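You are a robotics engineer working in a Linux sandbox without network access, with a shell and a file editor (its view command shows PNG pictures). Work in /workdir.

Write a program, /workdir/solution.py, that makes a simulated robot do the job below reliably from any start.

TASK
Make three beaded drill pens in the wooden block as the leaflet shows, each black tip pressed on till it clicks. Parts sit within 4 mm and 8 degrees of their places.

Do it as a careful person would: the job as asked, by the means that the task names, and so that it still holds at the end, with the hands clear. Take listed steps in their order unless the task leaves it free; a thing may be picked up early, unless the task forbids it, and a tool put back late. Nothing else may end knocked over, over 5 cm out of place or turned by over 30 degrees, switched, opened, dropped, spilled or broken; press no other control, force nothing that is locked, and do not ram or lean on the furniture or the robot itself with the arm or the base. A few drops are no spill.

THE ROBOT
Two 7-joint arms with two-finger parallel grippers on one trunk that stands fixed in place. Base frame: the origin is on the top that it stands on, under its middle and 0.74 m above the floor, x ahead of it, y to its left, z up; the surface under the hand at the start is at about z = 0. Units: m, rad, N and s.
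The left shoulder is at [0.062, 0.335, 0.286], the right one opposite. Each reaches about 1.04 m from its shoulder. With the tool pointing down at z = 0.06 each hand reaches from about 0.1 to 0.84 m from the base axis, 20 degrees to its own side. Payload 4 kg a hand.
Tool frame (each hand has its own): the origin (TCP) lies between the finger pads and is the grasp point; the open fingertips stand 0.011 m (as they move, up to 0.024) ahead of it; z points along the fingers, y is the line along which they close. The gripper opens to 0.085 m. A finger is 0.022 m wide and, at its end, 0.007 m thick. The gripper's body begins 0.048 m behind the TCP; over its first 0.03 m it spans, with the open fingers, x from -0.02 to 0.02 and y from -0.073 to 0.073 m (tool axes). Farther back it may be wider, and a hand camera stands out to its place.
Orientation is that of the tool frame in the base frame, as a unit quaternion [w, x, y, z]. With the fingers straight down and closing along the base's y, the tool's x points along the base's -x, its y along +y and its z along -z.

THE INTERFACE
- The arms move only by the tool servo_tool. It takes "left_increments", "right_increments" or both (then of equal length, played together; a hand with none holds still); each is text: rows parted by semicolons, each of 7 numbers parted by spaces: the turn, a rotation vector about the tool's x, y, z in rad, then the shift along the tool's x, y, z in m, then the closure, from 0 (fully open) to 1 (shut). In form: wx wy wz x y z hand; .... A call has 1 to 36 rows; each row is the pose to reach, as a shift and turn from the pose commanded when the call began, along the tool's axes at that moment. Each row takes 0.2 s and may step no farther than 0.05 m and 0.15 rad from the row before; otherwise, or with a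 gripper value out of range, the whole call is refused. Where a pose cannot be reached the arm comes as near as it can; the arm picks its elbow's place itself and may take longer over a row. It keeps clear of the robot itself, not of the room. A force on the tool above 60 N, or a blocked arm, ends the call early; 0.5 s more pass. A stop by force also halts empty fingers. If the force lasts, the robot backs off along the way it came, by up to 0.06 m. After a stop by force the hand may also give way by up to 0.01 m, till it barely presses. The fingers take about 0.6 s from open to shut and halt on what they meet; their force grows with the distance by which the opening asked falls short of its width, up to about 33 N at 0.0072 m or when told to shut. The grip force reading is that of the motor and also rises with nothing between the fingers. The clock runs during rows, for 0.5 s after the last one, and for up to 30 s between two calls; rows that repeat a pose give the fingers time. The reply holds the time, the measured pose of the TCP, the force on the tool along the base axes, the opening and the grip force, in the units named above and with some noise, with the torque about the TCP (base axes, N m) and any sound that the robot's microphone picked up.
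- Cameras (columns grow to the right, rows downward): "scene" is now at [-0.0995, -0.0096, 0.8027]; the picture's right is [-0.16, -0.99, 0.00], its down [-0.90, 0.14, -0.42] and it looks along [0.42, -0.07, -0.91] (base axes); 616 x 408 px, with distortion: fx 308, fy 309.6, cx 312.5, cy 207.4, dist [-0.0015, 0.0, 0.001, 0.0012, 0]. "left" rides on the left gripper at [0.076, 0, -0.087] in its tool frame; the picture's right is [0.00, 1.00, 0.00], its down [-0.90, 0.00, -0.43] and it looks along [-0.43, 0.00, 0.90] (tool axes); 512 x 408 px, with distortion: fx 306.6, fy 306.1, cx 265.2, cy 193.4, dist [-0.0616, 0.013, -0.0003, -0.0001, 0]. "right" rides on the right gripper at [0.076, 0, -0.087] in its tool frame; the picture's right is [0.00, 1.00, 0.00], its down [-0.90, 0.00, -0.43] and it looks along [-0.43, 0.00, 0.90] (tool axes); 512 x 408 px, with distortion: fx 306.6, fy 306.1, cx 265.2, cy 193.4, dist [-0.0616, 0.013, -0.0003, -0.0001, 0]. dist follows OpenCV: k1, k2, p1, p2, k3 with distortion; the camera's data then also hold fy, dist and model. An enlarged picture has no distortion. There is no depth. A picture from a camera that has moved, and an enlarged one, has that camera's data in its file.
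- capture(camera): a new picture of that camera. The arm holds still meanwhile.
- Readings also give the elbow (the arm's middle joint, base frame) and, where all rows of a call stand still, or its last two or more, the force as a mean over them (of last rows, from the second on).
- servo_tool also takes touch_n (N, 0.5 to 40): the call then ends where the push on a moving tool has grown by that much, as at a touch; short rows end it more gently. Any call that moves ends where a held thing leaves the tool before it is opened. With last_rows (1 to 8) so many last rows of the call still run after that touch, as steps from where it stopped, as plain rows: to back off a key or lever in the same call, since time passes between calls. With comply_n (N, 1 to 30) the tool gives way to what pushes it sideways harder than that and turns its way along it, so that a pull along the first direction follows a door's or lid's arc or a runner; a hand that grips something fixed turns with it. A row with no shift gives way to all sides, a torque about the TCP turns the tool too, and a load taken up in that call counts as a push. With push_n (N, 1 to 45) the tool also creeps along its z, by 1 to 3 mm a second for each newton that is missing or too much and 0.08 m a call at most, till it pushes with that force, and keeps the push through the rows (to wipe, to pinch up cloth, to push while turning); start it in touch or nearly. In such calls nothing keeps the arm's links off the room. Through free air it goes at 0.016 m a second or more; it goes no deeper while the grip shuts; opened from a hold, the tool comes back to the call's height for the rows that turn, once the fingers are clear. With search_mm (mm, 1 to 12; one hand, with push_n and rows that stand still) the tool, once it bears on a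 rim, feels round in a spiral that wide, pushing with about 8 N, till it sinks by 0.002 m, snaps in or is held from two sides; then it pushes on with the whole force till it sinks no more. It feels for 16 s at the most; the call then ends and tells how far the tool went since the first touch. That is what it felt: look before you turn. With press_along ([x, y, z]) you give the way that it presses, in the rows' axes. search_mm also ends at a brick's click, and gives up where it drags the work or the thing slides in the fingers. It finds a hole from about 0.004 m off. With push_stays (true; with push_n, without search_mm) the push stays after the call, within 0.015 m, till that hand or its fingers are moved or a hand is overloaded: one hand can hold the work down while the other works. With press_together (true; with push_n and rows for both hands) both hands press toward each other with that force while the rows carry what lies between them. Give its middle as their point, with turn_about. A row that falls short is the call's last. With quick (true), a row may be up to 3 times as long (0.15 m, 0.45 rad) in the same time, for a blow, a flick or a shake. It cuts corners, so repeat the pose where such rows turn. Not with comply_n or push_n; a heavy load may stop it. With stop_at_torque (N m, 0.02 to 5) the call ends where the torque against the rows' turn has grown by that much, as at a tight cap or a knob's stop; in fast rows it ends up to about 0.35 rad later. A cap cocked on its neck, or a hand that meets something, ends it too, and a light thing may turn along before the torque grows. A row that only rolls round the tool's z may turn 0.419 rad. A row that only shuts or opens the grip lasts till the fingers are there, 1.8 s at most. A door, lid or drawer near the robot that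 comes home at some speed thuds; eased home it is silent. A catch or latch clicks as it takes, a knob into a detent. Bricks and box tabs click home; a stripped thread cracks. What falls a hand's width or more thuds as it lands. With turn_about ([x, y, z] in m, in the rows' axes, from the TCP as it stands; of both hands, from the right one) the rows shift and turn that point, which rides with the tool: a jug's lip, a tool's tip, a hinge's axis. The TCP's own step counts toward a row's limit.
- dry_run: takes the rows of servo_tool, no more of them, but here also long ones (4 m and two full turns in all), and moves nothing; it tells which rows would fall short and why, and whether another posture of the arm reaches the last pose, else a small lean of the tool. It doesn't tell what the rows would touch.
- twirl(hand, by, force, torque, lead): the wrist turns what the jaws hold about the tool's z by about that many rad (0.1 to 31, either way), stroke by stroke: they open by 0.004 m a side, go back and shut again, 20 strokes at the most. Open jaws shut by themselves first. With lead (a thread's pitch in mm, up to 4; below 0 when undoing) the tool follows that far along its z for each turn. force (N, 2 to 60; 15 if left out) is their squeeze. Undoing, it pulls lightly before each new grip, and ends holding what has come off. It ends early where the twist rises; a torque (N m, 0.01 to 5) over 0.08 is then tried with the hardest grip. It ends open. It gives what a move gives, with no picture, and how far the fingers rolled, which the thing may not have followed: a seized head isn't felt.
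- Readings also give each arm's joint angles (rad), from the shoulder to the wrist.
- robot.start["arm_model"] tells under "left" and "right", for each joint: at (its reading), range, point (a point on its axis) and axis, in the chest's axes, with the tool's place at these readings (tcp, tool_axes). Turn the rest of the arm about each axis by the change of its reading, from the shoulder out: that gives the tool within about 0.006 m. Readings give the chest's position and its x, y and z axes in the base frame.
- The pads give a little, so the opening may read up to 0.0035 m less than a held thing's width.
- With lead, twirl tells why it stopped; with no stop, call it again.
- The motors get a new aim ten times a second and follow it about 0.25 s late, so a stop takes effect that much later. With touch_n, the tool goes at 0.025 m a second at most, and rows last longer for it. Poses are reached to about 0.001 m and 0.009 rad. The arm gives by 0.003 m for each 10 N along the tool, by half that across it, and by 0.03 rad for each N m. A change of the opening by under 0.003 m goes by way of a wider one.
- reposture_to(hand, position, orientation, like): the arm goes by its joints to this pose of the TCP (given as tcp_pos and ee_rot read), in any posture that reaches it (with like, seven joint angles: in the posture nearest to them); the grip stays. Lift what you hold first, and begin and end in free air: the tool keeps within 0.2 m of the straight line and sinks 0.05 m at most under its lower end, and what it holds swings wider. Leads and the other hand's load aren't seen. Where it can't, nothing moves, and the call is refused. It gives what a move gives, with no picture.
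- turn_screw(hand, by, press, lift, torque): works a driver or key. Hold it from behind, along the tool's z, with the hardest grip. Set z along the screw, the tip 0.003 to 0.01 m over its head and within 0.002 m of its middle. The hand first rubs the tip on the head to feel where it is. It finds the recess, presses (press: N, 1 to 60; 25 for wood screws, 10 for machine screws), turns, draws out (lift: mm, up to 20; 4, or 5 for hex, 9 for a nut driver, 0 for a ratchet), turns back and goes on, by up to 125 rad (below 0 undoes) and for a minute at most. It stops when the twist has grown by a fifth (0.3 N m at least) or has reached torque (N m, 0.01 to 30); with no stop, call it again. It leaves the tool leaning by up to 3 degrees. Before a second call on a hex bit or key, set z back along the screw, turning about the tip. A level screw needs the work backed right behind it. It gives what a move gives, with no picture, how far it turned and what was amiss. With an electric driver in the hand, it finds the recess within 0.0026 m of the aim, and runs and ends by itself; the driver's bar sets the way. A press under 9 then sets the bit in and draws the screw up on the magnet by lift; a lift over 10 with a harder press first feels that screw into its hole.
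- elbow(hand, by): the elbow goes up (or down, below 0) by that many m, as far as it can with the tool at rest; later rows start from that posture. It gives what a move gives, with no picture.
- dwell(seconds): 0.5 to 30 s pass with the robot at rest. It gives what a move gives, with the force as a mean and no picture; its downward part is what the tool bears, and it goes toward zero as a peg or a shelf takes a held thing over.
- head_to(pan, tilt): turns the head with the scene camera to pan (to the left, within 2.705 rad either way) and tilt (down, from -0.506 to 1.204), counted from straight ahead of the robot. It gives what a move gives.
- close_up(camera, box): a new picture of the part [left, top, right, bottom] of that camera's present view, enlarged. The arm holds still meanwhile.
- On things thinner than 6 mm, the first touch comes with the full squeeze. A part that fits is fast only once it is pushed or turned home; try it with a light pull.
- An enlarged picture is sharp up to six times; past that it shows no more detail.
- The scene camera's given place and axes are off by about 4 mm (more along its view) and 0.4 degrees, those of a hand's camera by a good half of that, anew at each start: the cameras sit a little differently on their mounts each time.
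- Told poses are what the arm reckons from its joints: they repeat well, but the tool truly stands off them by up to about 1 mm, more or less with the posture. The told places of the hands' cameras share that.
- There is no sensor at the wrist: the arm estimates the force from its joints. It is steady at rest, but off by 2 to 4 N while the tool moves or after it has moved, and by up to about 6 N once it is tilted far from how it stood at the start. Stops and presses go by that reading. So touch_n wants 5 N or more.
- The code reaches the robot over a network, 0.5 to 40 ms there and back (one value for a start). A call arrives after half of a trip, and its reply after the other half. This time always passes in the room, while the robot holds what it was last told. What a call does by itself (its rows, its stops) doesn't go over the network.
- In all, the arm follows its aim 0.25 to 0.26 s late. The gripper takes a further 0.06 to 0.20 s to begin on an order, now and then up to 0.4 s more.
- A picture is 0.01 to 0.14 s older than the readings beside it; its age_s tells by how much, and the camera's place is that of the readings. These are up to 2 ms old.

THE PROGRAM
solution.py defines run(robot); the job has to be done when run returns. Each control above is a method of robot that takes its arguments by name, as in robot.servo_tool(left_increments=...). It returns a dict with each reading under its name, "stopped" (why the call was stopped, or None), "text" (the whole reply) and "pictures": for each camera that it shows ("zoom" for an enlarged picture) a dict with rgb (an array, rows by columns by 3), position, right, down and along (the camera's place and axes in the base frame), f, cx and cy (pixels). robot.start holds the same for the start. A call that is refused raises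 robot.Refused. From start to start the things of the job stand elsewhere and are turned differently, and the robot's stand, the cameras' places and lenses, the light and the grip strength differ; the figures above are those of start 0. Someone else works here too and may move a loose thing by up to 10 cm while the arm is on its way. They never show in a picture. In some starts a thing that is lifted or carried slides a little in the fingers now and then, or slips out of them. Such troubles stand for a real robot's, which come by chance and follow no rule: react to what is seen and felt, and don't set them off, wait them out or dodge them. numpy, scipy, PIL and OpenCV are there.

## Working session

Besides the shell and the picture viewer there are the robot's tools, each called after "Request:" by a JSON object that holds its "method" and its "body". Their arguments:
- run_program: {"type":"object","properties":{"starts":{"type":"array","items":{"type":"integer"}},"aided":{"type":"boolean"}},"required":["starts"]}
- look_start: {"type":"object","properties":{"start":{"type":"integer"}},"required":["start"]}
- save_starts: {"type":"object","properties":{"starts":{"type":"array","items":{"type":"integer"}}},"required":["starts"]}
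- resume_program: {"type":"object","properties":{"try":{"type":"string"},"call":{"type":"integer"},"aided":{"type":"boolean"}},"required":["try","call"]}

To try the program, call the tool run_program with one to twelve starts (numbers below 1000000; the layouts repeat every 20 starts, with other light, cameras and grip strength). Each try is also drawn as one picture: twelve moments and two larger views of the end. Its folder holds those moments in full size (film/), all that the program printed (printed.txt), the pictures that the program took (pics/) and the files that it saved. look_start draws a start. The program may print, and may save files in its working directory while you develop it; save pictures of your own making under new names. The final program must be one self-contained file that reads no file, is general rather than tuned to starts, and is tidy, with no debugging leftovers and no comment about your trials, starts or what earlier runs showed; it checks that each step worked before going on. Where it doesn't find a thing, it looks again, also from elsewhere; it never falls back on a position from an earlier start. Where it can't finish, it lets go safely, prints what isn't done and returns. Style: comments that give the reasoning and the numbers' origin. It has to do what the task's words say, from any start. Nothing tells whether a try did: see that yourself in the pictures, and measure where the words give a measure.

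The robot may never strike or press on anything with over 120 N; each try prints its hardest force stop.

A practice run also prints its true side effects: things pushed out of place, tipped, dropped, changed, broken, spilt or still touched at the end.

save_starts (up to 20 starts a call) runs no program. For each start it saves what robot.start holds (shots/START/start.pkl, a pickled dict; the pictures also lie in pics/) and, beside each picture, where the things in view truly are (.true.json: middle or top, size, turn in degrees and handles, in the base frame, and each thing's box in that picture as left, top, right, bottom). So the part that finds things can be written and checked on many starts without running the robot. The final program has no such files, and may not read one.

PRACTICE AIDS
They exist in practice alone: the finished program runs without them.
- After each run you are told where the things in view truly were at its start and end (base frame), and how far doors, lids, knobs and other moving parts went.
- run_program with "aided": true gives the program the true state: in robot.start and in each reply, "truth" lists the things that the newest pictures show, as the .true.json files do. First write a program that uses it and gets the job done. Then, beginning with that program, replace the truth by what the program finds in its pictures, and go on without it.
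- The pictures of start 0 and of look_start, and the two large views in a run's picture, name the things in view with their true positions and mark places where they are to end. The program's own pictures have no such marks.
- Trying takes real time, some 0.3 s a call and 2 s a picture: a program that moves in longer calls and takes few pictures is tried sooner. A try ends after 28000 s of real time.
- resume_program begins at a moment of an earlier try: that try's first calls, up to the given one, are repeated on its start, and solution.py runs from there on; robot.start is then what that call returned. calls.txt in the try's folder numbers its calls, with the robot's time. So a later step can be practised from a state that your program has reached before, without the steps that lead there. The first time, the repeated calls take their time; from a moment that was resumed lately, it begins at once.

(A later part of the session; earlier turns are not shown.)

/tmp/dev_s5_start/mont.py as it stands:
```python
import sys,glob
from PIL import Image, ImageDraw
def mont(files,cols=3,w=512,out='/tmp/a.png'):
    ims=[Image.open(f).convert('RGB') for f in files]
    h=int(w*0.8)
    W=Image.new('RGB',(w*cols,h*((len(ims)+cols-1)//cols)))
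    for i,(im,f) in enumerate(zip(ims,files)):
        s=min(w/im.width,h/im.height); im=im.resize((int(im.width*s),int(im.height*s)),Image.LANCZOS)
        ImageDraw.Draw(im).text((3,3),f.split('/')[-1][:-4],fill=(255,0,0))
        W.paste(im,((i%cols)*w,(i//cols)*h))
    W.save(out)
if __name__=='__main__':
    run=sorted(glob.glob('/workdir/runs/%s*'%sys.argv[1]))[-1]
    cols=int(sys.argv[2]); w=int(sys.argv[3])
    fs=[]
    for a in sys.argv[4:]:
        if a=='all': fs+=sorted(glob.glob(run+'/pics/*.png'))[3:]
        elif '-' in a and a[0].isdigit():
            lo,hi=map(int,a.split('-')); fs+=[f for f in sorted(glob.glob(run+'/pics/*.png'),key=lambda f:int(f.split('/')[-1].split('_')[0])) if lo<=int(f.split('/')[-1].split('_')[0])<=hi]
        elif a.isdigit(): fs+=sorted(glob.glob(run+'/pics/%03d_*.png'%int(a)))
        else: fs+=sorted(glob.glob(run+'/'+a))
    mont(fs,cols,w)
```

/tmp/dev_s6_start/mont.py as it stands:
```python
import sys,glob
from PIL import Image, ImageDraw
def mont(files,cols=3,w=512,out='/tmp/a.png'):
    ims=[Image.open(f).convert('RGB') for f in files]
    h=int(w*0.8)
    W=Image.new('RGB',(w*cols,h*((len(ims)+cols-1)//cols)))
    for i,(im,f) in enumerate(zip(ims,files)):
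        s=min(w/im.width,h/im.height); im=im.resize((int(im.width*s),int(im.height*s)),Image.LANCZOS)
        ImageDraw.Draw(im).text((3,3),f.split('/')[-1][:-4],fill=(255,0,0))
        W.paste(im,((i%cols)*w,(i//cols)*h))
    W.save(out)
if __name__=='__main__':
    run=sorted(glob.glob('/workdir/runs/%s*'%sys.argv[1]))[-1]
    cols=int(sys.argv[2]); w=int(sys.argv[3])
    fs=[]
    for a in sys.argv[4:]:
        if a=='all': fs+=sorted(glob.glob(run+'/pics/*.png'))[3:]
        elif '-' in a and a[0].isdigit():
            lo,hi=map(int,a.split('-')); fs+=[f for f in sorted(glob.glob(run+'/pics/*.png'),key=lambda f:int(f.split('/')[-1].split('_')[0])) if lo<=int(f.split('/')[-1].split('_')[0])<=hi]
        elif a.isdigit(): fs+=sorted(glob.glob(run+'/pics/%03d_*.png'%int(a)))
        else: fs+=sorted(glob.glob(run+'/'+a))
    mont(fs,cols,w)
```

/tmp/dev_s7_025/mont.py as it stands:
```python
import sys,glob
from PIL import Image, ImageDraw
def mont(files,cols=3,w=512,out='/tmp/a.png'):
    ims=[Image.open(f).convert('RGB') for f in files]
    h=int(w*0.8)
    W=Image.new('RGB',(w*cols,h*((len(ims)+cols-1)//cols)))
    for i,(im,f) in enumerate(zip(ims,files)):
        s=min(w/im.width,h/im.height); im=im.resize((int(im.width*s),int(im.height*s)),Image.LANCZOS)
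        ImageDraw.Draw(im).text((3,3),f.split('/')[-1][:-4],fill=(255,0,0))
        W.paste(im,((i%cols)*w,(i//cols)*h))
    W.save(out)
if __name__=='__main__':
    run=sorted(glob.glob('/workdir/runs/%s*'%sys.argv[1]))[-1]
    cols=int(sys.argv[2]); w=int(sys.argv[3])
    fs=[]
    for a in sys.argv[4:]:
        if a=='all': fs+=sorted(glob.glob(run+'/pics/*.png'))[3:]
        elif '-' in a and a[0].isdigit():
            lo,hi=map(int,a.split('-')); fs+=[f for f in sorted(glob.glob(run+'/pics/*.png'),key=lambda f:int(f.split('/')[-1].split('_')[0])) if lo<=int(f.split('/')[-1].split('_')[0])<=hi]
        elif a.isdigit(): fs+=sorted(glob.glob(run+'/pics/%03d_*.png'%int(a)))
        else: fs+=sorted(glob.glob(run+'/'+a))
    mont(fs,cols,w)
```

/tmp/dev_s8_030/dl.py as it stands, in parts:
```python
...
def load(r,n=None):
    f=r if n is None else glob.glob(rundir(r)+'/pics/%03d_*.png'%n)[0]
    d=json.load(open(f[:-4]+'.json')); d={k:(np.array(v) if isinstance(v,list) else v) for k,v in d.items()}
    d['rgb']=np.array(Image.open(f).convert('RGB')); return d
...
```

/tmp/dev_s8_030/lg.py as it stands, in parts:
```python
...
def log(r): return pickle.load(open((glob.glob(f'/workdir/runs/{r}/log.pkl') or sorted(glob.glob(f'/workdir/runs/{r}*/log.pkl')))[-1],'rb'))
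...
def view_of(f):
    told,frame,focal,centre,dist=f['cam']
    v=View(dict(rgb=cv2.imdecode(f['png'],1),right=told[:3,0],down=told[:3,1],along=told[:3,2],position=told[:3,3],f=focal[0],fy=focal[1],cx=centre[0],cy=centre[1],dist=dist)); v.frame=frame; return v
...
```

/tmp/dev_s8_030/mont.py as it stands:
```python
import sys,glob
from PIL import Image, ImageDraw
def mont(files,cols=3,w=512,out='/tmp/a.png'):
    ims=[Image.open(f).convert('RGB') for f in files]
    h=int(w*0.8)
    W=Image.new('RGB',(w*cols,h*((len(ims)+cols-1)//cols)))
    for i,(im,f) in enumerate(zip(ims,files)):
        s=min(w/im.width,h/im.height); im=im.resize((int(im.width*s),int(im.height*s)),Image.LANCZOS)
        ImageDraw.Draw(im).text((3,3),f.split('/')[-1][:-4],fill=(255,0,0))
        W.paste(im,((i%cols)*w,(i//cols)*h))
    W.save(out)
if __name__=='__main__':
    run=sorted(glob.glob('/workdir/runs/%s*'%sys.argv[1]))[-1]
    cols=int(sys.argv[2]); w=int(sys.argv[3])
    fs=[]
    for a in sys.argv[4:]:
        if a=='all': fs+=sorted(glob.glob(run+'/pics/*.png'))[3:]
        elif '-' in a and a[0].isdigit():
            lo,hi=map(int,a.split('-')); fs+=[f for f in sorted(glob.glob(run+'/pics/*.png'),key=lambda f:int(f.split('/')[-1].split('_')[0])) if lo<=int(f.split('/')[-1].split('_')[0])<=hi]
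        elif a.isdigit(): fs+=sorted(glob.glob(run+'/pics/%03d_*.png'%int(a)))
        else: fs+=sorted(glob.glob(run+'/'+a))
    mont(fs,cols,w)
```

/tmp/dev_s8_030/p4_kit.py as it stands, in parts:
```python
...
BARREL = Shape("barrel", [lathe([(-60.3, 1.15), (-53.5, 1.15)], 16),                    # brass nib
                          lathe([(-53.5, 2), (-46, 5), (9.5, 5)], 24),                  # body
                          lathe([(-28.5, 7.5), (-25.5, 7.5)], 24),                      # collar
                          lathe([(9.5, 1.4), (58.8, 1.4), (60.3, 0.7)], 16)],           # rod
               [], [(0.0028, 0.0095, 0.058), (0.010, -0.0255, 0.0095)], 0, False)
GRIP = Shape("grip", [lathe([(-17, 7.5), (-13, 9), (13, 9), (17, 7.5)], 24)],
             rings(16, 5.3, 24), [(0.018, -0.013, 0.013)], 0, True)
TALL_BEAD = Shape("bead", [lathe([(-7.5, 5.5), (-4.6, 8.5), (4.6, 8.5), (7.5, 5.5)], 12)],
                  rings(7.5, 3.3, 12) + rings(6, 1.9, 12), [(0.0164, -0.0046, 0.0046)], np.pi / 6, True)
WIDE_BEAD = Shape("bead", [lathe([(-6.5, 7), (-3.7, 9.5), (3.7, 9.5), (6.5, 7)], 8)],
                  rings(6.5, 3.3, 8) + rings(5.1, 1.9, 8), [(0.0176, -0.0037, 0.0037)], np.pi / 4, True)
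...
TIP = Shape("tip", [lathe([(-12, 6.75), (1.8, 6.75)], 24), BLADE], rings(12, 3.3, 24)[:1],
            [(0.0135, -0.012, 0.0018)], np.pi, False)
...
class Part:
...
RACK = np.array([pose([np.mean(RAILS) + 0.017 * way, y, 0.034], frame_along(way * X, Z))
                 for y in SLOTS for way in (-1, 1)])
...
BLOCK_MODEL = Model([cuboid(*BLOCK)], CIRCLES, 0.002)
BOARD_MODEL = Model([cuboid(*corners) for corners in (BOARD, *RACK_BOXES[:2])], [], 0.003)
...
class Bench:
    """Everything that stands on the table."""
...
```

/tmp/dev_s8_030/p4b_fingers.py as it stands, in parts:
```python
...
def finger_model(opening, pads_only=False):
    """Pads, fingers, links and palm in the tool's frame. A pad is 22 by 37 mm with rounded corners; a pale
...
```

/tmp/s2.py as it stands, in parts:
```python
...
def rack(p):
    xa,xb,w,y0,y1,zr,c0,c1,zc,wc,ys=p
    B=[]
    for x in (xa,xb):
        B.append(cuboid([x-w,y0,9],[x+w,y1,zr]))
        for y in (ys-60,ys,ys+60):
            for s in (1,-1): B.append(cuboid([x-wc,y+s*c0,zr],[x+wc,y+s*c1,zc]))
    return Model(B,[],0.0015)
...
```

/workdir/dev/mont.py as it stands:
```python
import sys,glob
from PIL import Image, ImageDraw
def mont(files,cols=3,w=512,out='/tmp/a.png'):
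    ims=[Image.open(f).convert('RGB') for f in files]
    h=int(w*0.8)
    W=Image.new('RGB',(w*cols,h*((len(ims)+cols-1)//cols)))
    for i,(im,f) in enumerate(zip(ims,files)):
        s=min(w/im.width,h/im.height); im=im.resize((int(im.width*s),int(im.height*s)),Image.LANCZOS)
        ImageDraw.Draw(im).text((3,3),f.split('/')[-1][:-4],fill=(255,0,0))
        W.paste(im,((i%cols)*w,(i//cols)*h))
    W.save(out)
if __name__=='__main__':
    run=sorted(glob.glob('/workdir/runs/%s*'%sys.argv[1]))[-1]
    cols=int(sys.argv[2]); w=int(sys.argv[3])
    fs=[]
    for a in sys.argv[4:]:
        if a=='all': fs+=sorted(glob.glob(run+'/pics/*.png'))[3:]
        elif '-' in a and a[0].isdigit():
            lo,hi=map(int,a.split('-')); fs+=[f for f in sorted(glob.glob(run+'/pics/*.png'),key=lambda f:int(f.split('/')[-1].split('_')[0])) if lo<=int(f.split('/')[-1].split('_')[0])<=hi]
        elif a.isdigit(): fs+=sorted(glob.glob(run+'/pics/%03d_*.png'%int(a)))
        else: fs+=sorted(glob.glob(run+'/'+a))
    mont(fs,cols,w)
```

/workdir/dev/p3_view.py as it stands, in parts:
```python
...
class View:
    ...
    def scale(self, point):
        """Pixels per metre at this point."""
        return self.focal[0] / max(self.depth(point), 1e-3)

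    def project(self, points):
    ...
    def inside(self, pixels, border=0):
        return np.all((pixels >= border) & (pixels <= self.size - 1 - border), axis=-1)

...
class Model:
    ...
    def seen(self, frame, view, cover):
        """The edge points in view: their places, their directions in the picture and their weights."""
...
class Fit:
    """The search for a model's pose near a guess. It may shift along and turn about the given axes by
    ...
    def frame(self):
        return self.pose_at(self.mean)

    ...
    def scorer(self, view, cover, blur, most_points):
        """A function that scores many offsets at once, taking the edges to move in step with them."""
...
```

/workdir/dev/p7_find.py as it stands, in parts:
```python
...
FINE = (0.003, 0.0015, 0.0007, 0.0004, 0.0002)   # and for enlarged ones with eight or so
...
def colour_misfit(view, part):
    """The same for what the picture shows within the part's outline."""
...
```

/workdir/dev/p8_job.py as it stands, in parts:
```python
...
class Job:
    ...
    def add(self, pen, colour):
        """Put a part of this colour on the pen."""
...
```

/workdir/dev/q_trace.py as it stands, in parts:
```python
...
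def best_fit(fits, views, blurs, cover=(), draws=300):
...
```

View /tmp/a.png

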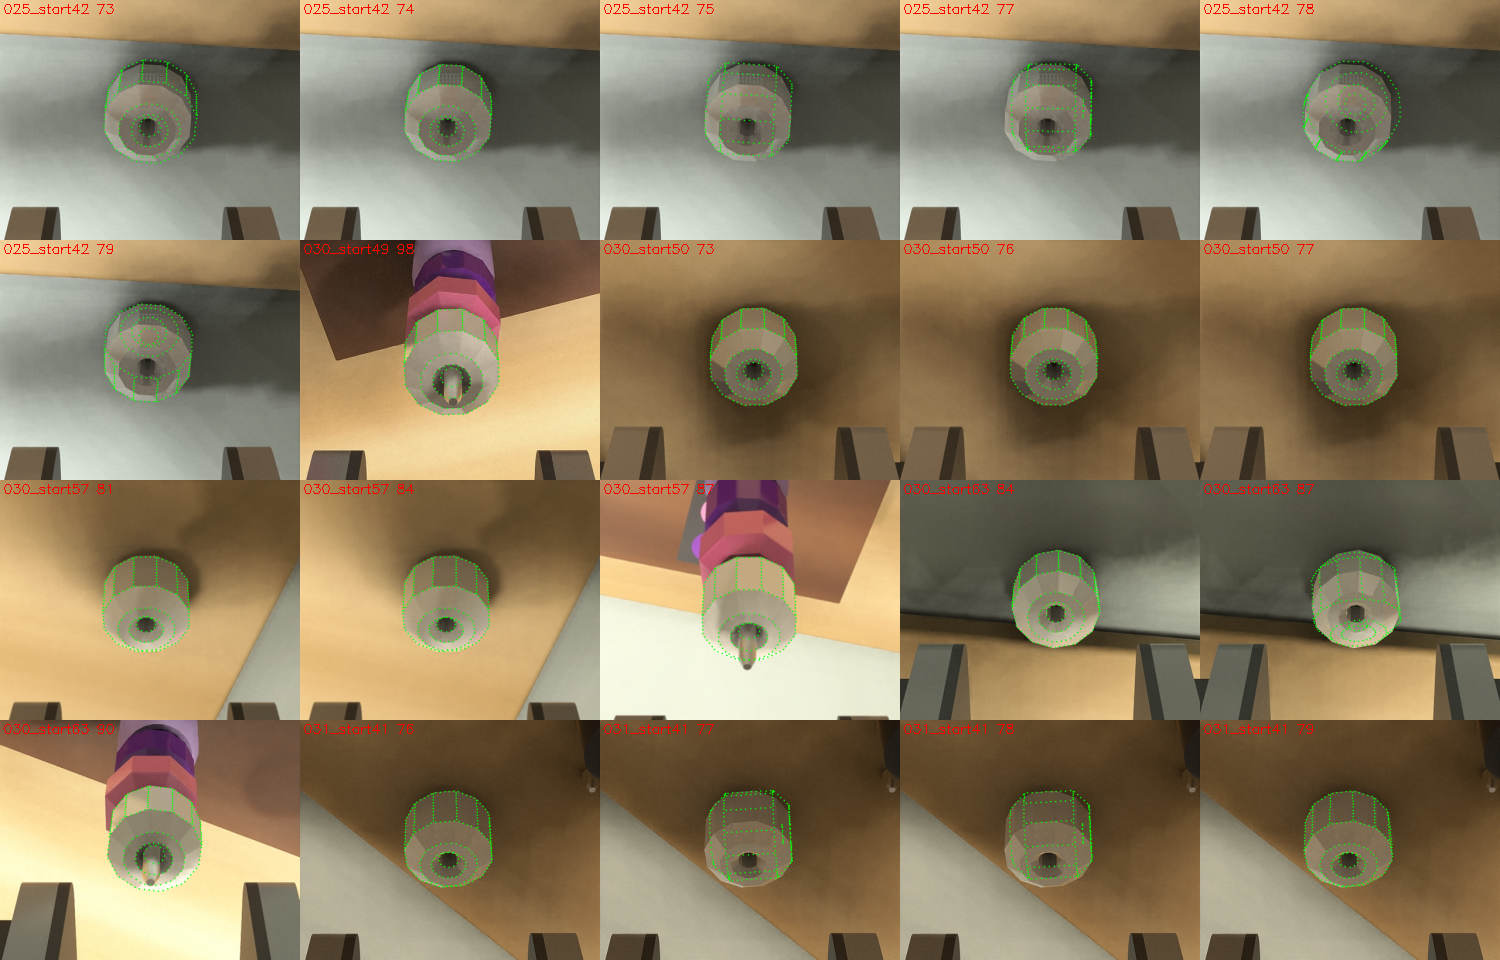

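```bash
cd /workdir; cat > /tmp/u5.py <<'E'
exec(open('/workdir/dev/lg.py').read())
R=pickle.load(open('/tmp/casts.pkl','rb'))
ref=np.log([1,0.84,0.605])
rows=[]
for d in R:
    F=pickle.load(open(d+'/fits.pkl','rb')); seen=set()
    for f in F:
        if f['who']=='inspect' and f['shape']=='barrel' and abs(f['frame'][2,3]-0.034)<0.003:
            key=hash(f['png'].tobytes())
            if key in seen or len(seen)>3: continue
            seen.add(key)
            v=view_of(f); g=np.exp(ref-R[d][f['hand']]); v.tones=np.log(np.clip(v.rgb*g,0,255).astype(np.float32)+12)
            b=Bench(f['bench'],f['bench'],f['bench']); cover=[(BOARD_MODEL,b.frame),(BLOCK_MODEL,b.frame),(finger_model(f['opening']),f['tool'])]
            done=sum(len(p)>0 for p in f['pens']); out=[]
            for k,slot in enumerate((b.frame@RACK).reshape(-1,2,4,4)):
                if not v.inside(v.project(slot[0,:3,3]),40): continue
                s=[]
                for way in slot:
                    fit=best_fit([Fit(BARREL.model, way, [0.003, 0.002, 0.0005, 0, 0, 0.01])],[v],FINE,cover,400)
                    s.append([fit.score]+[fit.scorer(v,cover,bl,1000)(fit.mean[None])[0] for bl in (2/v.scale(way[:3,3]),4/v.scale(way[:3,3]))]+[colour_misfit(v,Part('silver',fit.frame))])
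                s=np.array(s); rows.append((d,k,done,s))
                out.append('slot%d %s %s'%(k,s[0].round(2),s[1].round(2)))
            print(d[5:],done,' | '.join(out),flush=True)
pickle.dump(rows,open('/tmp/rack.pkl','wb'))
E
OMP_NUM_THREADS=1 timeout 550 python /tmp/u5.py > /tmp/u5.txt; grep -E 'start(51|31|41|57|56) ' /tmp/u5.txt; python - <<'E'
import pickle,numpy as np
rows=pickle.load(open('/tmp/rack.pkl','rb'))
for name,sel in (('full',lambda k,done:k>=done),('empty',lambda k,done:k<done)):
    A=np.array([s for d,k,done,s in rows if sel(k,done)])
    best=A[np.arange(len(A)),A[:,:,0].argmax(1)]; worst=A[np.arange(len(A)),A[:,:,0].argmin(1)]
    print(name,len(A)); print(np.percentile(best,[0,5,50,95,100],axis=0).round(2)); print('other way',np.percentile(worst,[50,100],axis=0).round(2)); print('diff',np.percentile(best-worst,[0,5,50],axis=0).round(2))
E
```

```text
025_start31 0 slot0 [0.37 0.55 0.7  0.64] [0.26 0.39 0.53 0.35] | slot1 [0.5  0.63 0.74 0.48] [0.31 0.41 0.55 0.44]
025_start31 1 slot0 [0.1  0.13 0.14 2.26] [0.12 0.15 0.18 2.2 ] | slot1 [0.39 0.53 0.69 0.75] [0.27 0.4  0.57 0.23] | slot2 [0.47 0.59 0.73 0.97] [0.29 0.4  0.57 0.19]
025_start31 2 slot1 [0.12 0.16 0.18 2.42] [0.13 0.19 0.23 1.89] | slot2 [0.54 0.65 0.75 0.42] [0.37 0.46 0.59 0.19]
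030_start57 0 slot0 [0.36 0.56 0.68 0.62] [0.26 0.42 0.58 0.38] | slot1 [0.46 0.58 0.7  0.3 ] [0.31 0.4  0.54 0.12]
030_start57 1 slot0 [0.11 0.13 0.15 2.31] [0.11 0.14 0.18 2.29] | slot1 [0.28 0.52 0.7  0.47] [0.21 0.37 0.57 0.22] | slot2 [0.46 0.58 0.71 0.6 ] [0.29 0.4  0.57 0.39]
030_start57 2 slot1 [0.1  0.12 0.15 2.31] [0.15 0.18 0.22 2.36] | slot2 [0.44 0.58 0.71 1.21] [0.34 0.46 0.59 0.61]
031_start41 0 slot0 [0.37 0.59 0.72 1.32] [0.31 0.45 0.59 0.29] | slot1 [0.49 0.62 0.72 0.9 ] [0.3  0.4  0.58 0.74]
031_start41 1 slot0 [0.12 0.14 0.17 2.15] [0.12 0.17 0.21 2.09] | slot1 [0.34 0.6  0.74 1.06] [0.34 0.47 0.61 0.54] | slot2 [0.48 0.61 0.73 0.94] [0.3  0.42 0.6  0.22]
031_start41 2 slot1 [0.13 0.17 0.18 1.98] [0.17 0.21 0.24 1.92] | slot2 [0.51 0.65 0.74 1.2 ] [0.35 0.45 0.6  0.16]
031_start51 0 slot0 [0.38 0.6  0.73 0.8 ] [0.25 0.4  0.54 0.74] | slot1 [0.48 0.61 0.74 0.55] [0.3  0.38 0.53 0.29]
031_start51 0 slot0 [0.39 0.58 0.71 0.62] [0.28 0.42 0.54 0.81] | slot1 [0.51 0.64 0.74 0.71] [0.31 0.41 0.55 0.37]
031_start51 0 slot0 [0.55 0.65 0.72 0.51] [0.37 0.46 0.58 0.76] | slot1 [0.35 0.54 0.7  0.77] [0.29 0.42 0.57 0.22] | slot2 [0.5  0.63 0.73 0.92] [0.32 0.44 0.58 0.34]
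031_start51 0 slot0 [0.38 0.56 0.69 0.65] [0.28 0.39 0.51 0.77] | slot1 [0.49 0.62 0.74 0.71] [0.3  0.39 0.54 0.3 ]
031_start56 0 slot0 [0.41 0.6  0.75 0.54] [0.29 0.39 0.53 0.15] | slot1 [0.5  0.64 0.74 0.3 ] [0.3  0.39 0.55 0.36]
031_start56 1 slot0 [0.1  0.13 0.16 2.41] [0.14 0.17 0.2  2.39] | slot1 [0.37 0.56 0.71 0.78] [0.27 0.4  0.58 0.52] | slot2 [0.47 0.59 0.73 0.8 ] [0.29 0.39 0.56 0.31]
031_start56 2 slot1 [0.1  0.12 0.15 2.25] [0.13 0.17 0.2  2.21] | slot2 [0.46 0.61 0.72 0.87] [0.31 0.43 0.57 0.3 ]
full 153
[[0.1  0.11 0.16 0.03]
 [0.32 0.5  0.65 0.18]
 [0.51 0.64 0.74 0.66]
 [0.58 0.7  0.77 2.25]
 [0.62 0.72 0.78 2.7 ]]
other way [[0.32 0.43 0.58 0.35]
 [0.42 0.6  0.74 2.7 ]]
diff [[ 0.   -0.13 -0.13 -0.63]
 [ 0.06  0.09  0.07 -0.27]
 [ 0.18  0.2   0.16  0.25]]
empty 63
[[0.1  0.13 0.15 0.24]
 [0.11 0.14 0.18 0.48]
 [0.14 0.19 0.23 2.11]
 [0.51 0.66 0.76 2.78]
 [0.53 0.69 0.77 3.16]]
other way [[0.11 0.14 0.17 2.25]
 [0.4  0.52 0.66 2.98]]
diff [[ 0.   -0.01 -0.03 -0.92]
 [ 0.    0.    0.01 -0.67]
 [ 0.04  0.05  0.06 -0.07]]
```

```bash
cd /workdir; cat > /tmp/u6.py <<'E'
exec(open('/workdir/dev/lg.py').read())
R=pickle.load(open('/tmp/casts.pkl','rb'))
SH=dict(barrel=BARREL,grip=GRIP,tall=TALL_BEAD,wide=WIDE_BEAD,tip=TIP)
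from collections import defaultdict
D=defaultdict(list)
for d in R:
    if not d.startswith('runs/03'): continue
    F=pickle.load(open(d+'/fits.pkl','rb'))
    for f in F:
        if f['who'] in('measure_hold','look_on_pen','measure_pen','inspect'):
            told,frame,focal,centre,dist=f['cam']
            sc=focal[0]/((f['frame'][:3,3]-frame[:3,3])@frame[:3,2])
            D[f['who'],f['shape']].append((sc/1000,f['score']))
for k in sorted(D):
    A=np.array(D[k]); print(k,len(A),'px/mm',np.percentile(A[:,0],[0,10,50,90,100]).round(1),'score',np.percentile(A[:,1],[0,2,10,50,90]).round(2))
E
OMP_NUM_THREADS=1 timeout 550 python /tmp/u6.py
```

```text
('inspect', 'barrel') 263 px/mm [2.3 2.5 2.8 3.4 5. ] score [0.12 0.15 0.23 0.35 0.5 ]
('inspect', 'grip') 163 px/mm [5.5 6.2 6.9 7.9 8.5] score [0.03 0.09 0.12 0.5  0.81]
('inspect', 'tall') 200 px/mm [8.1 8.6 8.7 9.2 9.5] score [0.05 0.09 0.28 0.71 0.79]
('inspect', 'tip') 118 px/mm [7.5 7.8 8.4 8.8 9.3] score [0.17 0.19 0.27 0.68 0.76]
('inspect', 'wide') 65 px/mm [8.1 8.5 8.6 8.8 9.8] score [0.27 0.3  0.38 0.75 0.79]
('look_on_pen', 'barrel') 53 px/mm [3.3 3.3 3.3 3.9 4. ] score [0.54 0.54 0.57 0.63 0.66]
('look_on_pen', 'grip') 51 px/mm [6.7 6.8 7.8 8.7 8.8] score [0.58 0.64 0.69 0.78 0.82]
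('look_on_pen', 'tall') 106 px/mm [ 9.4  9.4  9.5  9.6 10. ] score [0.58 0.67 0.71 0.75 0.78]
('look_on_pen', 'tip') 53 px/mm [8.5 8.9 9.2 9.6 9.9] score [0.26 0.29 0.74 0.78 0.8 ]
('look_on_pen', 'wide') 51 px/mm [9.2 9.4 9.5 9.6 9.7] score [0.68 0.7  0.71 0.75 0.77]
('measure_hold', 'barrel') 52 px/mm [2.5 2.5 2.6 2.8 2.9] score [0.44 0.46 0.49 0.56 0.61]
('measure_hold', 'grip') 75 px/mm [6.2 6.5 7.1 7.9 8.1] score [0.44 0.47 0.56 0.71 0.79]
('measure_hold', 'tall') 114 px/mm [ 9.9 10.1 10.1 10.3 11.1] score [0.55 0.59 0.63 0.7  0.75]
('measure_hold', 'tip') 82 px/mm [ 8.2  8.4  8.9  9.6 10.8] score [0.4  0.5  0.6  0.68 0.73]
('measure_hold', 'wide') 51 px/mm [ 9.8 10.1 10.2 10.3 10.5] score [0.64 0.64 0.66 0.71 0.76]
('measure_pen', 'block') 52 px/mm [1.  1.  1.1 1.3 1.4] score [0.52 0.54 0.58 0.68 0.76]
('measure_pen', 'other') 266 px/mm [3.7 5.2 6.3 6.7 8.3] score [0.36 0.4  0.46 0.56 0.69]
```

```bash
cd /workdir; grep -n -E 'TROUBLE|=====' runs/031_start93/trace.txt | cut -c1-150 | head -30; awk 'NR>=60 && NR<=100' runs/031_start93/trace.txt | cut -c1-330
```

```text
23: 100.2 add ===== pen 0 silver True (call 72) [3s cpu]
37: 152.7 add ===== pen 1 silver True (call 107) [3s cpu]
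52: 203.7 add ===== pen 2 silver True (call 144) [3s cpu]
64: 237.7 add ===== pen 0 lilac True (call 173) 
98: 345.2 add ===== pen 1 lilac True (call 246) [27s cpu]
115: 389.2 !! TROUBLE in reach_for - there is no room to take hold of the lilac grip (call 278)
127: 435.8 !! TROUBLE in reach_for - there is no room to take hold of the lilac grip (call 304)
141: 479.7 !! TROUBLE in reach_for - there is no room to take hold of the lilac grip (call 332)
152: 529.4 !! TROUBLE in reach_for - there is no room to take hold of the lilac grip (call 360)
164: 563.2 !! TROUBLE in reach_for - there is no room to take hold of the lilac grip (call 388)
175: 611.5 !! TROUBLE in reach_for - there is no room to take hold of the lilac grip (call 416)
186: 660.1 !! TROUBLE in reach_for - there is no room to take hold of the lilac grip (call 444)
187: 660.1 add ===== pen 2 lilac False (call 444) [246s cpu]
207: 749.7 add ===== pen 0 red True (call 503) [63s cpu]
220: 787.3 add ===== pen 1 green True (call 534) [2s cpu]
232: 825.7 add ===== pen 0 orange True (call 564) [2s cpu]
244: 855.9 add ===== pen 1 teal True (call 593) [2s cpu]
256: 886.5 add ===== pen 0 yellow True (call 622) [2s cpu]
282:1000.5 add ===== pen 1 blue True (call 683) [39s cpu]
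288:1019.2 !! TROUBLE in grasp - the fingers shut on 6 mm, not on the part (call 697)
306:1075.9 add ===== pen 0 black True (call 751) [26s cpu]
322:1127.1 add ===== pen 1 black True (call 790) [6s cpu]
 221.8    fit#22 measure_pen other n=1 score 0.55 mm [-0.2 -0.   0. ] deg [-0.   0.1  0. ]
 234.3 lower short 0.5 
 237.7    fit#23 look_on_pen grip n=1 score 0.80 mm [ 0.4 -0.5  0.7] deg [ 0.2 -0.2  0. ]
 237.7 look_on_pen rise 0.7 yaw 0.0 
 237.7 add ===== pen 0 lilac True (call 173) 
 237.7 plan_for lil[422, 514, 18]L:0.42 -> right cost 4.6 tilt 41 w18  
 244.5    fit#24 inspect grip n=1 score 0.12 mm [-2.9  6.7  0. ] deg [-0.  0.  0.]
 244.5    fit#25 inspect grip n=7 score 0.29 mm [-0.1 -1.4 -2.5] deg [-22.7   2.1   0. ]
 244.5    fit#26 inspect grip n=12 score 0.69 mm [ 0.1 -0.8 -0.4] deg [10.8 10.7  1.7]
 244.5 inspect True lil[421, 514, 17]L:1.00 slope 44 
 257.0    fit#27 inspect grip n=1 score 0.11 mm [-2.3  2.2  0. ] deg [ 0. -0.  0.]
 257.0    fit#28 inspect grip n=7 score 0.26 mm [-0.3  2.8 -4.2] deg [37.8  0.3  0. ]
 257.0    fit#29 inspect grip n=12 score 0.81 mm [ 0.2 -0.7 -1.5] deg [10.6 10.7 -2.1]
 257.0 inspect True lil[421, 512, 17]L:1.00 slope 44 
 257.0 plan_for lil[421, 512, 17]L:1.00 -> left cost 3.6 tilt 39 w18 LAY [15s cpu]
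 278.2    fit#30 inspect grip n=1 score 0.23 mm [ 0.6 -0.3  0. ] deg [-0. -0.  0.]
 278.2    fit#31 inspect grip n=7 score 0.18 mm [0.2 0.5 7.7] deg [-14.2  -0.9  -0. ]
 278.2    fit#32 inspect grip n=12 score 0.63 mm [ 0.3  0.2 -0.6] deg [-10.9  10.6  -3.8]
 278.2 inspect True lil[421, 511, 17]L:1.00 slope 45 
 278.2 reach_for left cost 3.8 tilt 35 w18 LAY [20s cpu]
 286.5 grasp w 17.3 N 26 
 293.0 carry tilt 10 
 293.0    fit#33 measure_hold grip n=1 score 0.70 mm [2.  0.3 0.3] deg [ 0.1 -1.5 -0. ]
 298.4 lower short 0.7 
 301.5 plan_for lil[405, 95, 18]L:0.50 -> left cost 6.5 tilt 35 w18  [2s cpu]
 305.1 joint_route left 2 
 312.7    fit#34 inspect grip n=1 score 0.13 mm [ 2.2  7.7 -0. ] deg [-0. -0. -0.]
 312.7    fit#35 inspect grip n=7 score 0.67 mm [0.  0.  0.2] deg [ 1.5  0.  -0. ]
 312.7    fit#36 inspect grip n=12 score 0.62 mm [-0.1  0.1  0.4] deg [  0.6 -36.6   3.6]
 312.7 inspect True lil[405, 95, 18]L:1.00 slope 0 
 312.7 reach_for left cost 7.5 tilt 36 w18  [5s cpu]
 322.4 grasp w 17.5 N 24 
 329.9 carry tilt 55 
 329.9    fit#37 measure_hold grip n=1 score 0.59 mm [ 0.8  0.  -0. ] deg [-1.9 -0.2  0. ]
 329.9    fit#38 measure_pen other n=1 score 0.61 mm [ 0.2 -0.2 -0.1] deg [ 0. -0. -0.]
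 342.1 lower short 1.0 
 345.2    fit#39 look_on_pen grip n=1 score 0.68 mm [ 0.2  0.2 -0. ] deg [ 0.1  0.1 -0. ]
 345.2 look_on_pen rise -0.0 yaw 0.0 
 345.2 add ===== pen 1 lilac True (call 246) [27s cpu]
 349.7    fit#40 survey block n=1 score 0.78 mm [-0.4 -0.   0. ] deg [-0.   0.   0.1]
 349.7    fit#41 survey board n=2 score 0.76 mm [ 0.4 -0.  -0. ] deg [ 0.  -0.  -0.1]
```

```bash
cd /workdir; awk 'NR>=101 && NR<=128' runs/031_start93/trace.txt | cut -c1-400; awk 'NR>=282 && NR<=296' runs/031_start93/trace.txt | cut -c1-300; grep -m1 notice runs/031_start93/trace.txt; python dev/mont.py 031_start93 3 500 'f04[2-7]*'
```

```text
 349.7 notice bla[416,-41,21]:0.61 bla[267,-272,21]:0.53 bla[161,-32,12]:0.50 yel[379,-119,16]:0.49 pur[180,-350,7]:0.48 ora[252,-203,15]:0.43 gre[423,-293,16]:0.42 blu[174,52,8]L:0.41 tea[446,-99,15]:0.40 pin[223,129,15]:0.40 red[485,32,8]L:0.38 ?? whi[-68,418,8]L:0.25 whi[138,63,8]:0.20 bla[10,-316,7]L:0.18 whi[548,-106,8]L:0.18 whi[68,-38,8]L:0.17 whi[216,-292,19]L:0.17 bla[331,186,56]L:0.16 li
 378.9 look_at right [310.4  25.8  66.8] 
 378.9    fit#42 inspect grip n=1 score 0.24 mm [ 4.3  4.1 -0. ] deg [-0. -0.  0.]
 378.9    fit#43 inspect grip n=7 score 0.13 mm [-0.1  7.6 -2.5] deg [ 7.6 -1.   0. ]
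 378.9    fit#44 inspect grip n=12 score 0.29 mm [-0.7 -3.9  7. ] deg [-25.8  -8.6   1.4]
 378.9 notice lil[315,96,66]:0.67 bla[416,-40,21]:0.59 bla[267,-272,21]:0.53 bla[161,-32,12]:0.50 yel[379,-119,16]:0.49 pur[180,-350,7]:0.48 ora[252,-203,15]:0.43 gre[423,-293,16]:0.42 blu[174,52,8]L:0.41 tea[446,-99,15]:0.40 pin[224,130,15]:0.40 red[485,33,8]:0.39 whi[138,64,7]:0.33 ?? lil[302,97,66]L:0.32 ora[336,-16,18]L:0.18 lil[288,36,58]L:0.16 ora[337,7,58]L:0.13 [4s cpu]
 378.9 inspect False lil[310, 26, 67]L:0.13 slope 50 [5s cpu]
 378.9 plan_for lil[315, 96, 66]:0.67 -> None 
 389.2 look_at right [315.4  96.1  66. ] 
 389.2    fit#45 inspect grip n=1 score 0.79 mm [ 0.  -1.9 -0. ] deg [ 0. -0. -0.]
 389.2 inspect True lil[315, 94, 66]:1.00 
 389.2 plan_for lil[315, 94, 66]:1.00 -> None [2s cpu]
 389.2 slide False lil[315, 94, 66]:1.00 
 389.2 plan_for lil[315, 94, 66]:1.00 -> None [2s cpu]
 389.2 !! TROUBLE in reach_for - there is no room to take hold of the lilac grip (call 278)
 401.0    fit#46 survey block n=1 score 0.78 mm [ 0.  0. -0.] deg [ 0.  0. -0.]
 401.0    fit#47 survey board n=2 score 0.76 mm [-0. -0. -0.] deg [0. 0. 0.]
 401.0 notice lil[315,94,66]:1.00 bla[416,-41,21]:0.63 bla[267,-272,21]:0.54 bla[161,-32,12]:0.51 yel[379,-119,16]:0.48 pur[180,-350,8]:0.44 ora[252,-203,16]:0.43 blu[174,52,8]L:0.43 gre[423,-293,16]:0.41 tea[447,-99,15]:0.39 pin[224,129,15]:0.39 red[485,32,8]L:0.37 ?? whi[-68,417,8]L:0.26 lil[-78,434,9]L:0.21 whi[138,63,7]:0.20 bla[10,-315,7]L:0.20 whi[69,-38,8]L:0.18 bla[330,186,56]L:0.16 whi[21
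 401.0 plan_for lil[315, 94, 66]:1.00 -> None [2s cpu]
 435.8 look_at right [315.4  94.3  66. ] 
 435.8    fit#48 inspect grip n=1 score 0.68 mm [ 0.9  1.3 -0. ] deg [-0.  0.  0.]
 435.8    fit#49 inspect grip n=1 score 0.75 mm [ 0.1 -0.1 -0. ] deg [-0.  0.  0.]
 435.8 inspect True lil[316, 95, 66]:1.00 
 435.8 plan_for lil[316, 95, 66]:1.00 -> None 
 435.8 slide False lil[316, 95, 66]:1.00 
 435.8 plan_for lil[316, 95, 66]:1.00 -> None [2s cpu]
 435.8 !! TROUBLE in reach_for - there is no room to take hold of the lilac grip (call 304)
 447.3    fit#50 survey block n=1 score 0.78 mm [ 0. -0.  0.] deg [-0.  0. -0.]
1000.5 add ===== pen 1 blue True (call 683) [39s cpu]
1000.5 plan_for bla[416, -41, 21]:0.64 -> right cost 1.8 tilt 0 w14  
1003.8 joint_route right 2 
1011.8    fit#105 inspect tip n=8 score 0.75 mm [-0.1  0.5 -0. ] deg [  0.  -0. -17.]
1011.8 inspect True bla[416, -40, 21]:1.00 
1011.8 reach_for right cost 1.8 tilt 0 w14  [3s cpu]
1019.2 !! TROUBLE in grasp - the fingers shut on 6 mm, not on the part (call 697)
1025.1    fit#106 survey block n=1 score 0.79 mm [-0. -0. -0.] deg [ 0.  0. -0.]
1025.1    fit#107 survey board n=2 score 0.76 mm [-0.   0.1  0. ] deg [0. 0. 0.]
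1025.1 notice lil[315,95,66]:1.00 bla[432,36,21]:0.62 bla[267,-272,21]:0.52 bla[161,-32,12]:0.52 pur[180,-350,7]:0.45 pin[224,129,15]:0.42 ?? whi[-69,417,8]L:0.23 lil[-78,434,9]L:0.22 whi[138,63,7]:0.20 whi[548,-107,8]L:0.18 whi[74,-38,8]L:0.18 whi[347,118,57]L:0.18 bla[10,-314,7]L:0.17 whi[370,123,
1025.1 plan_for bla[432, 36, 21]:0.62 -> right cost 1.8 tilt 0 w14  
1051.1    fit#108 inspect tip n=8 score 0.76 mm [-0.6  0.7 -0. ] deg [ 0. -0.  3.]
1051.1 inspect True bla[432, 36, 21]:1.00 
1051.1 reach_for right cost 1.8 tilt 0 w14  [2s cpu]
1058.2 grasp w 13.5 N 30 
  22.6 notice lil[236,170,26]:0.69 bla[416,-41,21]:0.64 sil[287,376,34]L:0.59 sil[287,315,34]L:0.55 sil[287,255,34]L:0.55 yel[379,-119,16]:0.52 bla[161,-32,12]:0.52 bla[267,-272,21]:0.50 gre[423,-293,16]:0.44 ora[252,-203,15]:0.43 pur[180,-350,8]:0.43 lil[422,514,18]L:0.42 tea[446,-99,15]:0.40 blu[173,52,7]:0.39 pin[224,129,15]:0.38 red[485,32,8]L:0.36 whi[-69,414,8]L:0.27 ?? bla[406,528,9]L:0.29 pur[245,174,18]L:0.27 whi[138,63,8]:0.21 whi[77,-38,8]L:0.19 bla[6,-317,7]L:0.18 whi[549,-107,8]L:0.17 bla[246,185,56]L:0.17 whi[216,-292,17]L:0.16 bla[354,196,16]L:0.14 whi[-68,437,8]L:0.13 bla[331,186,56]L:0.10 whi[265,268,17]L:0.06 [41s cpu]
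```

View /tmp/a.png

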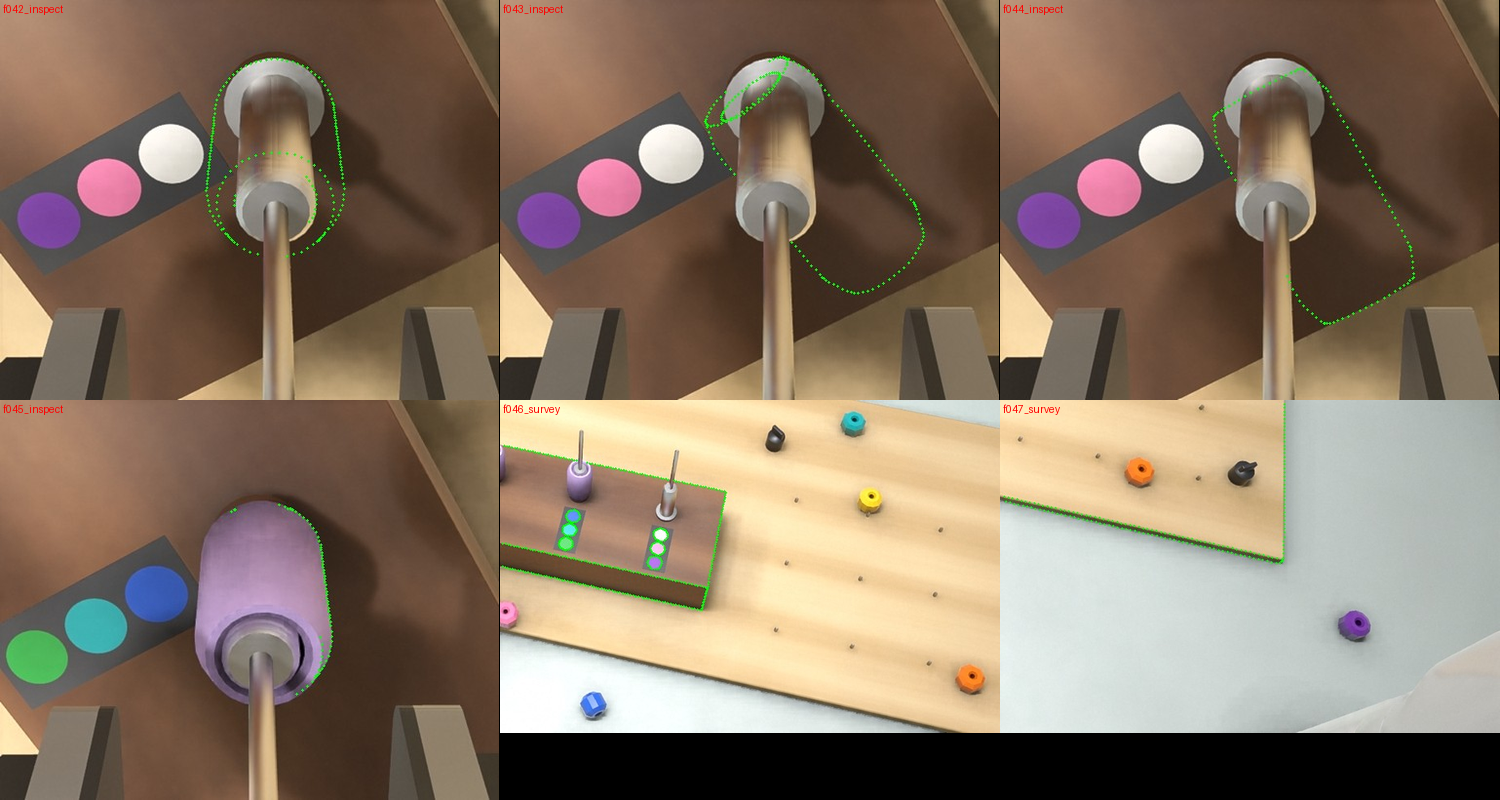

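```bash
cd /workdir; cat /tmp/t9.py; cat /tmp/t8.py | head -30; awk '/pen 2 silver/{f=1} f' runs/031_start56/trace.txt | head -70 | cut -c1-200
```

```text
exec(open('/tmp/t8.py').read().split("if __name__")[0])
for d in sorted(glob.glob('runs/03[01]_*')+glob.glob('runs/025_*')):
    try: S=list(seq(d[5:]))
    except Exception: continue
    F=pickle.load(open(d+'/fits.pkl','rb'))
    for m,h,rows,a,goal,b in S:
        if m['load']=='lilac' and 'touch_n' in m['args'] and 0.06<(goal@m['hold'])[2,3]<0.075:
            P=b@m['hold']; ok=P[2,3]<0.08
            if not ok or d.endswith(('56','72','95','78')): print(d[5:],m['n'],h,'OK ' if ok else 'RIM','tilt %.0f'%np.degrees(tilt_of(b)),'w %.1f'%(m[h+'_gripper_width']*1000),'hold',m['hold'][:3,3]*1000,'aim',(goal@m['hold'])[:2,3]*1000,'start',(a@m['hold'])[:2,3]*1000,'end',P[:3,3]*1000,'lean',np.degrees(P[:2,2]*np.sign(P[2,2])),m[h+'_wrist_force'])
exec(open('/workdir/dev/lg.py').read())
np.set_printoptions(precision=1)
def T(m,h):
    w,x,y,z=m[h+'_ee_rot']; return pose(m[h+'_tcp_pos'],Rotation.from_quat([x,y,z,w]).as_matrix())
def seq(run):
    M=pickle.load(open(f'runs/{run}/moves.pkl','rb'))
    for p,m in zip(M,M[1:]):
        h=m['hand']
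        if m['control']!='servo_tool': continue
        rows=np.array([[float(v) for v in r.split()] for r in m['args'][h+'_increments'].split(';')])
        a=T(p,h); goal=a@pose(rows[-1,3:6],Rotation.from_rotvec(rows[-1,:3]).as_matrix()); b=T(m,h)
        yield m,h,rows,a,goal,b
if __name__=='__main__':
  for m,h,rows,a,goal,b in seq('031_start56'):
    if 236<=m['n']<=262 or 335<=m['n']<=343:
        print(m['n'],len(rows),'touch' if 'touch_n' in m['args'] else '','ask',(goal-a)[:3,3]*1000,'err',(b-goal)[:3,3]*1000,'rot',np.degrees(Rotation.from_matrix(b[:3,:3]@goal[:3,:3].T).as_rotvec()),'at',(b@m['hold'])[:3,3]*1000,m[h+'_wrist_force'])
  E=[];S=[]
  for d in sorted(glob.glob('runs/031_*')):
    for m,h,rows,a,goal,b in seq(d[5:]):
        if 'touch_n' in m['args'] and m['load'] and 'stopped' not in m['text'][:40] and (goal-a)[2,3]<-0.008: E.append(np.hypot(*(b-goal)[:2,3])*1000)
        if len(rows)==1 and 0<gap(a,goal)[0]<0.003: S.append((gap(a,goal)[0]*1000,gap(b,goal)[0]*1000))
  print(len(E),np.percentile(E,[10,50,75,90,99])); S=np.array(S)
  for lo,hi in ((0,.5),(.5,1),(1,1.5),(1.5,3)): k=(S[:,0]>lo)&(S[:,0]<=hi); print(lo,hi,k.sum(),np.percentile(S[k,1],[10,50,90]))
 221.6 add ===== pen 2 silver True (call 156) [2s cpu]
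 221.6 plan_for lil[73, 198, 17]:0.73 -> right cost 2.2 tilt 15 w18  
 228.6    fit#20 inspect grip n=1 score 0.70 mm [-0.6 -0.4 -0. ] deg [ 0.  0. -0.]
 228.6 inspect True lil[72, 198, 17]:1.00 
 228.6 reach_for right cost 2.1 tilt 15 w18  
 235.3 grasp w 16.8 N 18 
 241.3 carry tilt 15 
 241.3    fit#21 measure_hold grip n=1 score 0.71 mm [-0.9 -0.2  0.9] deg [-0.1  0.6 -0. ]
 241.3    fit#22 measure_pen other n=1 score 0.52 mm [-0.1 -0.3  0.1] deg [-0.   0.1 -0. ]
 253.8 lower short 1.3 
 257.1    fit#23 look_on_pen grip n=1 score 0.81 mm [-0.  -0.5  0.7] deg [-0.1 -0.2 -0. ]
 257.1 look_on_pen rise 0.7 yaw 0.0 
 257.1 add ===== pen 0 lilac True (call 186) 
 257.1 plan_for lil[217, 77, 26]:0.72 -> right cost 0.8 tilt 0 w18  
 262.4    fit#24 inspect grip n=1 score 0.81 mm [ 0.2 -0.1 -0. ] deg [ 0. -0.  0.]
 262.4    fit#25 inspect grip n=1 score 0.51 mm [-0.3 -0.5 -0. ] deg [0. 0. 0.]
 262.4 inspect True lil[217, 77, 26]:1.00 
 262.4 reach_for right cost 1.0 tilt 0 w18  
 269.4 grasp w 17.3 N 15 
 274.7 carry tilt 0 
 274.7    fit#26 measure_hold grip n=1 score 0.75 mm [-0.  -0.2  0.8] deg [0.  0.9 0. ]
 274.7    fit#27 measure_pen other n=1 score 0.51 mm [ 0.  -0.3 -0. ] deg [ 0.1  0.2 -0. ]
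 287.0 lower short 1.0 
 290.3    fit#28 look_on_pen grip n=1 score 0.75 mm [ 0.3 -0.6  0.3] deg [-0.4 -0.1 -0. ]
 290.3 look_on_pen rise 0.3 yaw 0.0 
 290.3 add ===== pen 1 lilac True (call 216) 
 290.3 plan_for lil[398, 307, 26]:0.69 -> left cost 2.1 tilt 0 w18  
 300.9    fit#29 inspect grip n=1 score 0.04 mm [ 6.7  4.6 -0. ] deg [0. 0. 0.]
 300.9    fit#30 inspect grip n=7 score 0.03 mm [ 0.4  2.6 11.4] deg [8.9 0.7 0. ]
 300.9 notice lil[401,223,26]:0.80 bla[396,-240,21]:0.57 bla[278,-189,21]:0.53 bla[405,-355,21]:0.51 ora[265,-364,15]:0.50 whi[205,-270,8]:0.49 yel[435,-47,16]:0.47 gre[299,-412,16]:0.47 pin[425,68,15
 300.9 inspect False lil[398, 307, 26]:0.69 
 300.9 plan_for lil[401, 223, 26]:0.80 -> left cost 1.3 tilt 0 w18  
 306.2    fit#31 inspect grip n=1 score 0.82 mm [ 0.  -0.2  0. ] deg [0. 0. 0.]
 306.2 inspect True lil[401, 223, 26]:1.00 
 306.2 reach_for left cost 1.5 tilt 0 w18  [3s cpu]
 312.9 grasp w 16.8 N 18 
 318.9 carry tilt 1 
 318.9    fit#32 measure_hold grip n=1 score 0.79 mm [ 0.1 -0.7  0.4] deg [-0.4  0.3  0. ]
 318.9    fit#33 measure_pen other n=1 score 0.54 mm [ 0.7 -1.1  0.1] deg [ 0.   0.1 -0. ]
 329.1    call 251 servo_tool l {'touch_n': 8} stop: stopped in row 9 (left hand): the force on the tool changed by as much as was asked; the commanded pose now lies on the row's line, as far along as
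 329.1 lower short 33.2 
 332.6    fit#34 measure_hold grip n=1 score 0.78 mm [-0.3  0.1 -0. ] deg [-0.3 -0.1 -0. ]
 332.6    fit#35 measure_pen other n=1 score 0.56 mm [ 0.7 -1.2  0. ] deg [ 0.1 -0.  -0. ]
 343.0    call 260 servo_tool l {'touch_n': 8} stop: stopped in row 9 (left hand): the force on the tool changed by as much as was asked; the commanded pose now lies on the row's line, as far along as
 343.0 lower short 34.3 
 346.5    fit#36 measure_hold grip n=1 score 0.79 mm [ 0.1 -0.  -0.1] deg [ 0.2  0.  -0. ]
 346.5    fit#37 measure_pen other n=1 score 0.54 mm [ 0.6 -1.3 -0. ] deg [ 0.1 -0.  -0. ]
 356.9    call 269 servo_tool l {'touch_n': 8} stop: stopped in row 9 (left hand): the force on the tool changed by as much as was asked; the commanded pose now lies on the row's line, as far along as
 356.9 lower short 33.7 
 360.4    fit#38 measure_hold grip n=1 score 0.78 mm [0.3 0.  0.2] deg [-0.1  0.   0. ]
 360.4    fit#39 measure_pen other n=1 score 0.57 mm [ 0.9 -1.2 -0. ] deg [ 0.  0. -0.]
 370.9    call 278 servo_tool l {'touch_n': 8} stop: stopped in row 9 (left hand): the force on the tool changed by as much as was asked; the commanded pose now lies on the row's line, as far along as
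 370.9 lower short 34.6 
 374.6    fit#40 measure_hold grip n=1 score 0.79 mm [-0.1  0.  -0.1] deg [0.2 0.1 0. ]
 374.6    fit#41 measure_pen other n=1 score 0.57 mm [ 0.9 -1.4  0. ] deg [-0.  -0.1 -0. ]
 384.9    call 287 servo_tool l {'touch_n': 8} stop: stopped in row 9 (left hand): the force on the tool changed by as much as was asked; the commanded pose now lies on the row's line, as far along as
 384.9 lower short 34.6 
 388.6    fit#42 measure_hold grip n=1 score 0.78 mm [-0.3 -0.5 -0. ] deg [ 0.1 -0.3  0. ]
 388.6 !! TROUBLE in put_on_pen - the lilac grip doesn't go on (call 289)
 392.7 carry tilt 1 
 392.7    fit#43 measure_hold grip n=1 score 0.81 mm [0.  0.2 0.1] deg [-0.3 -0.   0. ]
 398.5 lower short 0.8 
 406.9    fit#44 survey block n=1 score 0.84 mm [-0.3 -0.3 -0. ] deg [-0.   0.   0.1]
 406.9    fit#45 survey board n=2 score 0.82 mm [-0.  -0.3  0. ] deg [0. 0. 0.]
 406.9 notice lil[385,-164,26]:0.65 bla[395,-240,21]:0.58 bla[278,-189,21]:0.56 bla[405,-355,21]:0.54 ora[265,-364,15]:0.50 yel[435,-47,16]:0.48 red[232,-98,16]:0.47 gre[304,-417,7]:0.47 whi[205,-269,
 406.9 plan_for lil[385, -164, 26]:0.65 -> left cost 1.6 tilt 0 w18  
 445.0    fit#46 inspect grip n=1 score 0.81 mm [ 1.3 -0.4  0. ] deg [-0.  0.  0.]
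 445.0 inspect True lil[386, -165, 26]:1.00 
 445.0 reach_for left cost 0.9 tilt 0 w18  
 451.9 grasp w 17.9 N 17 
```

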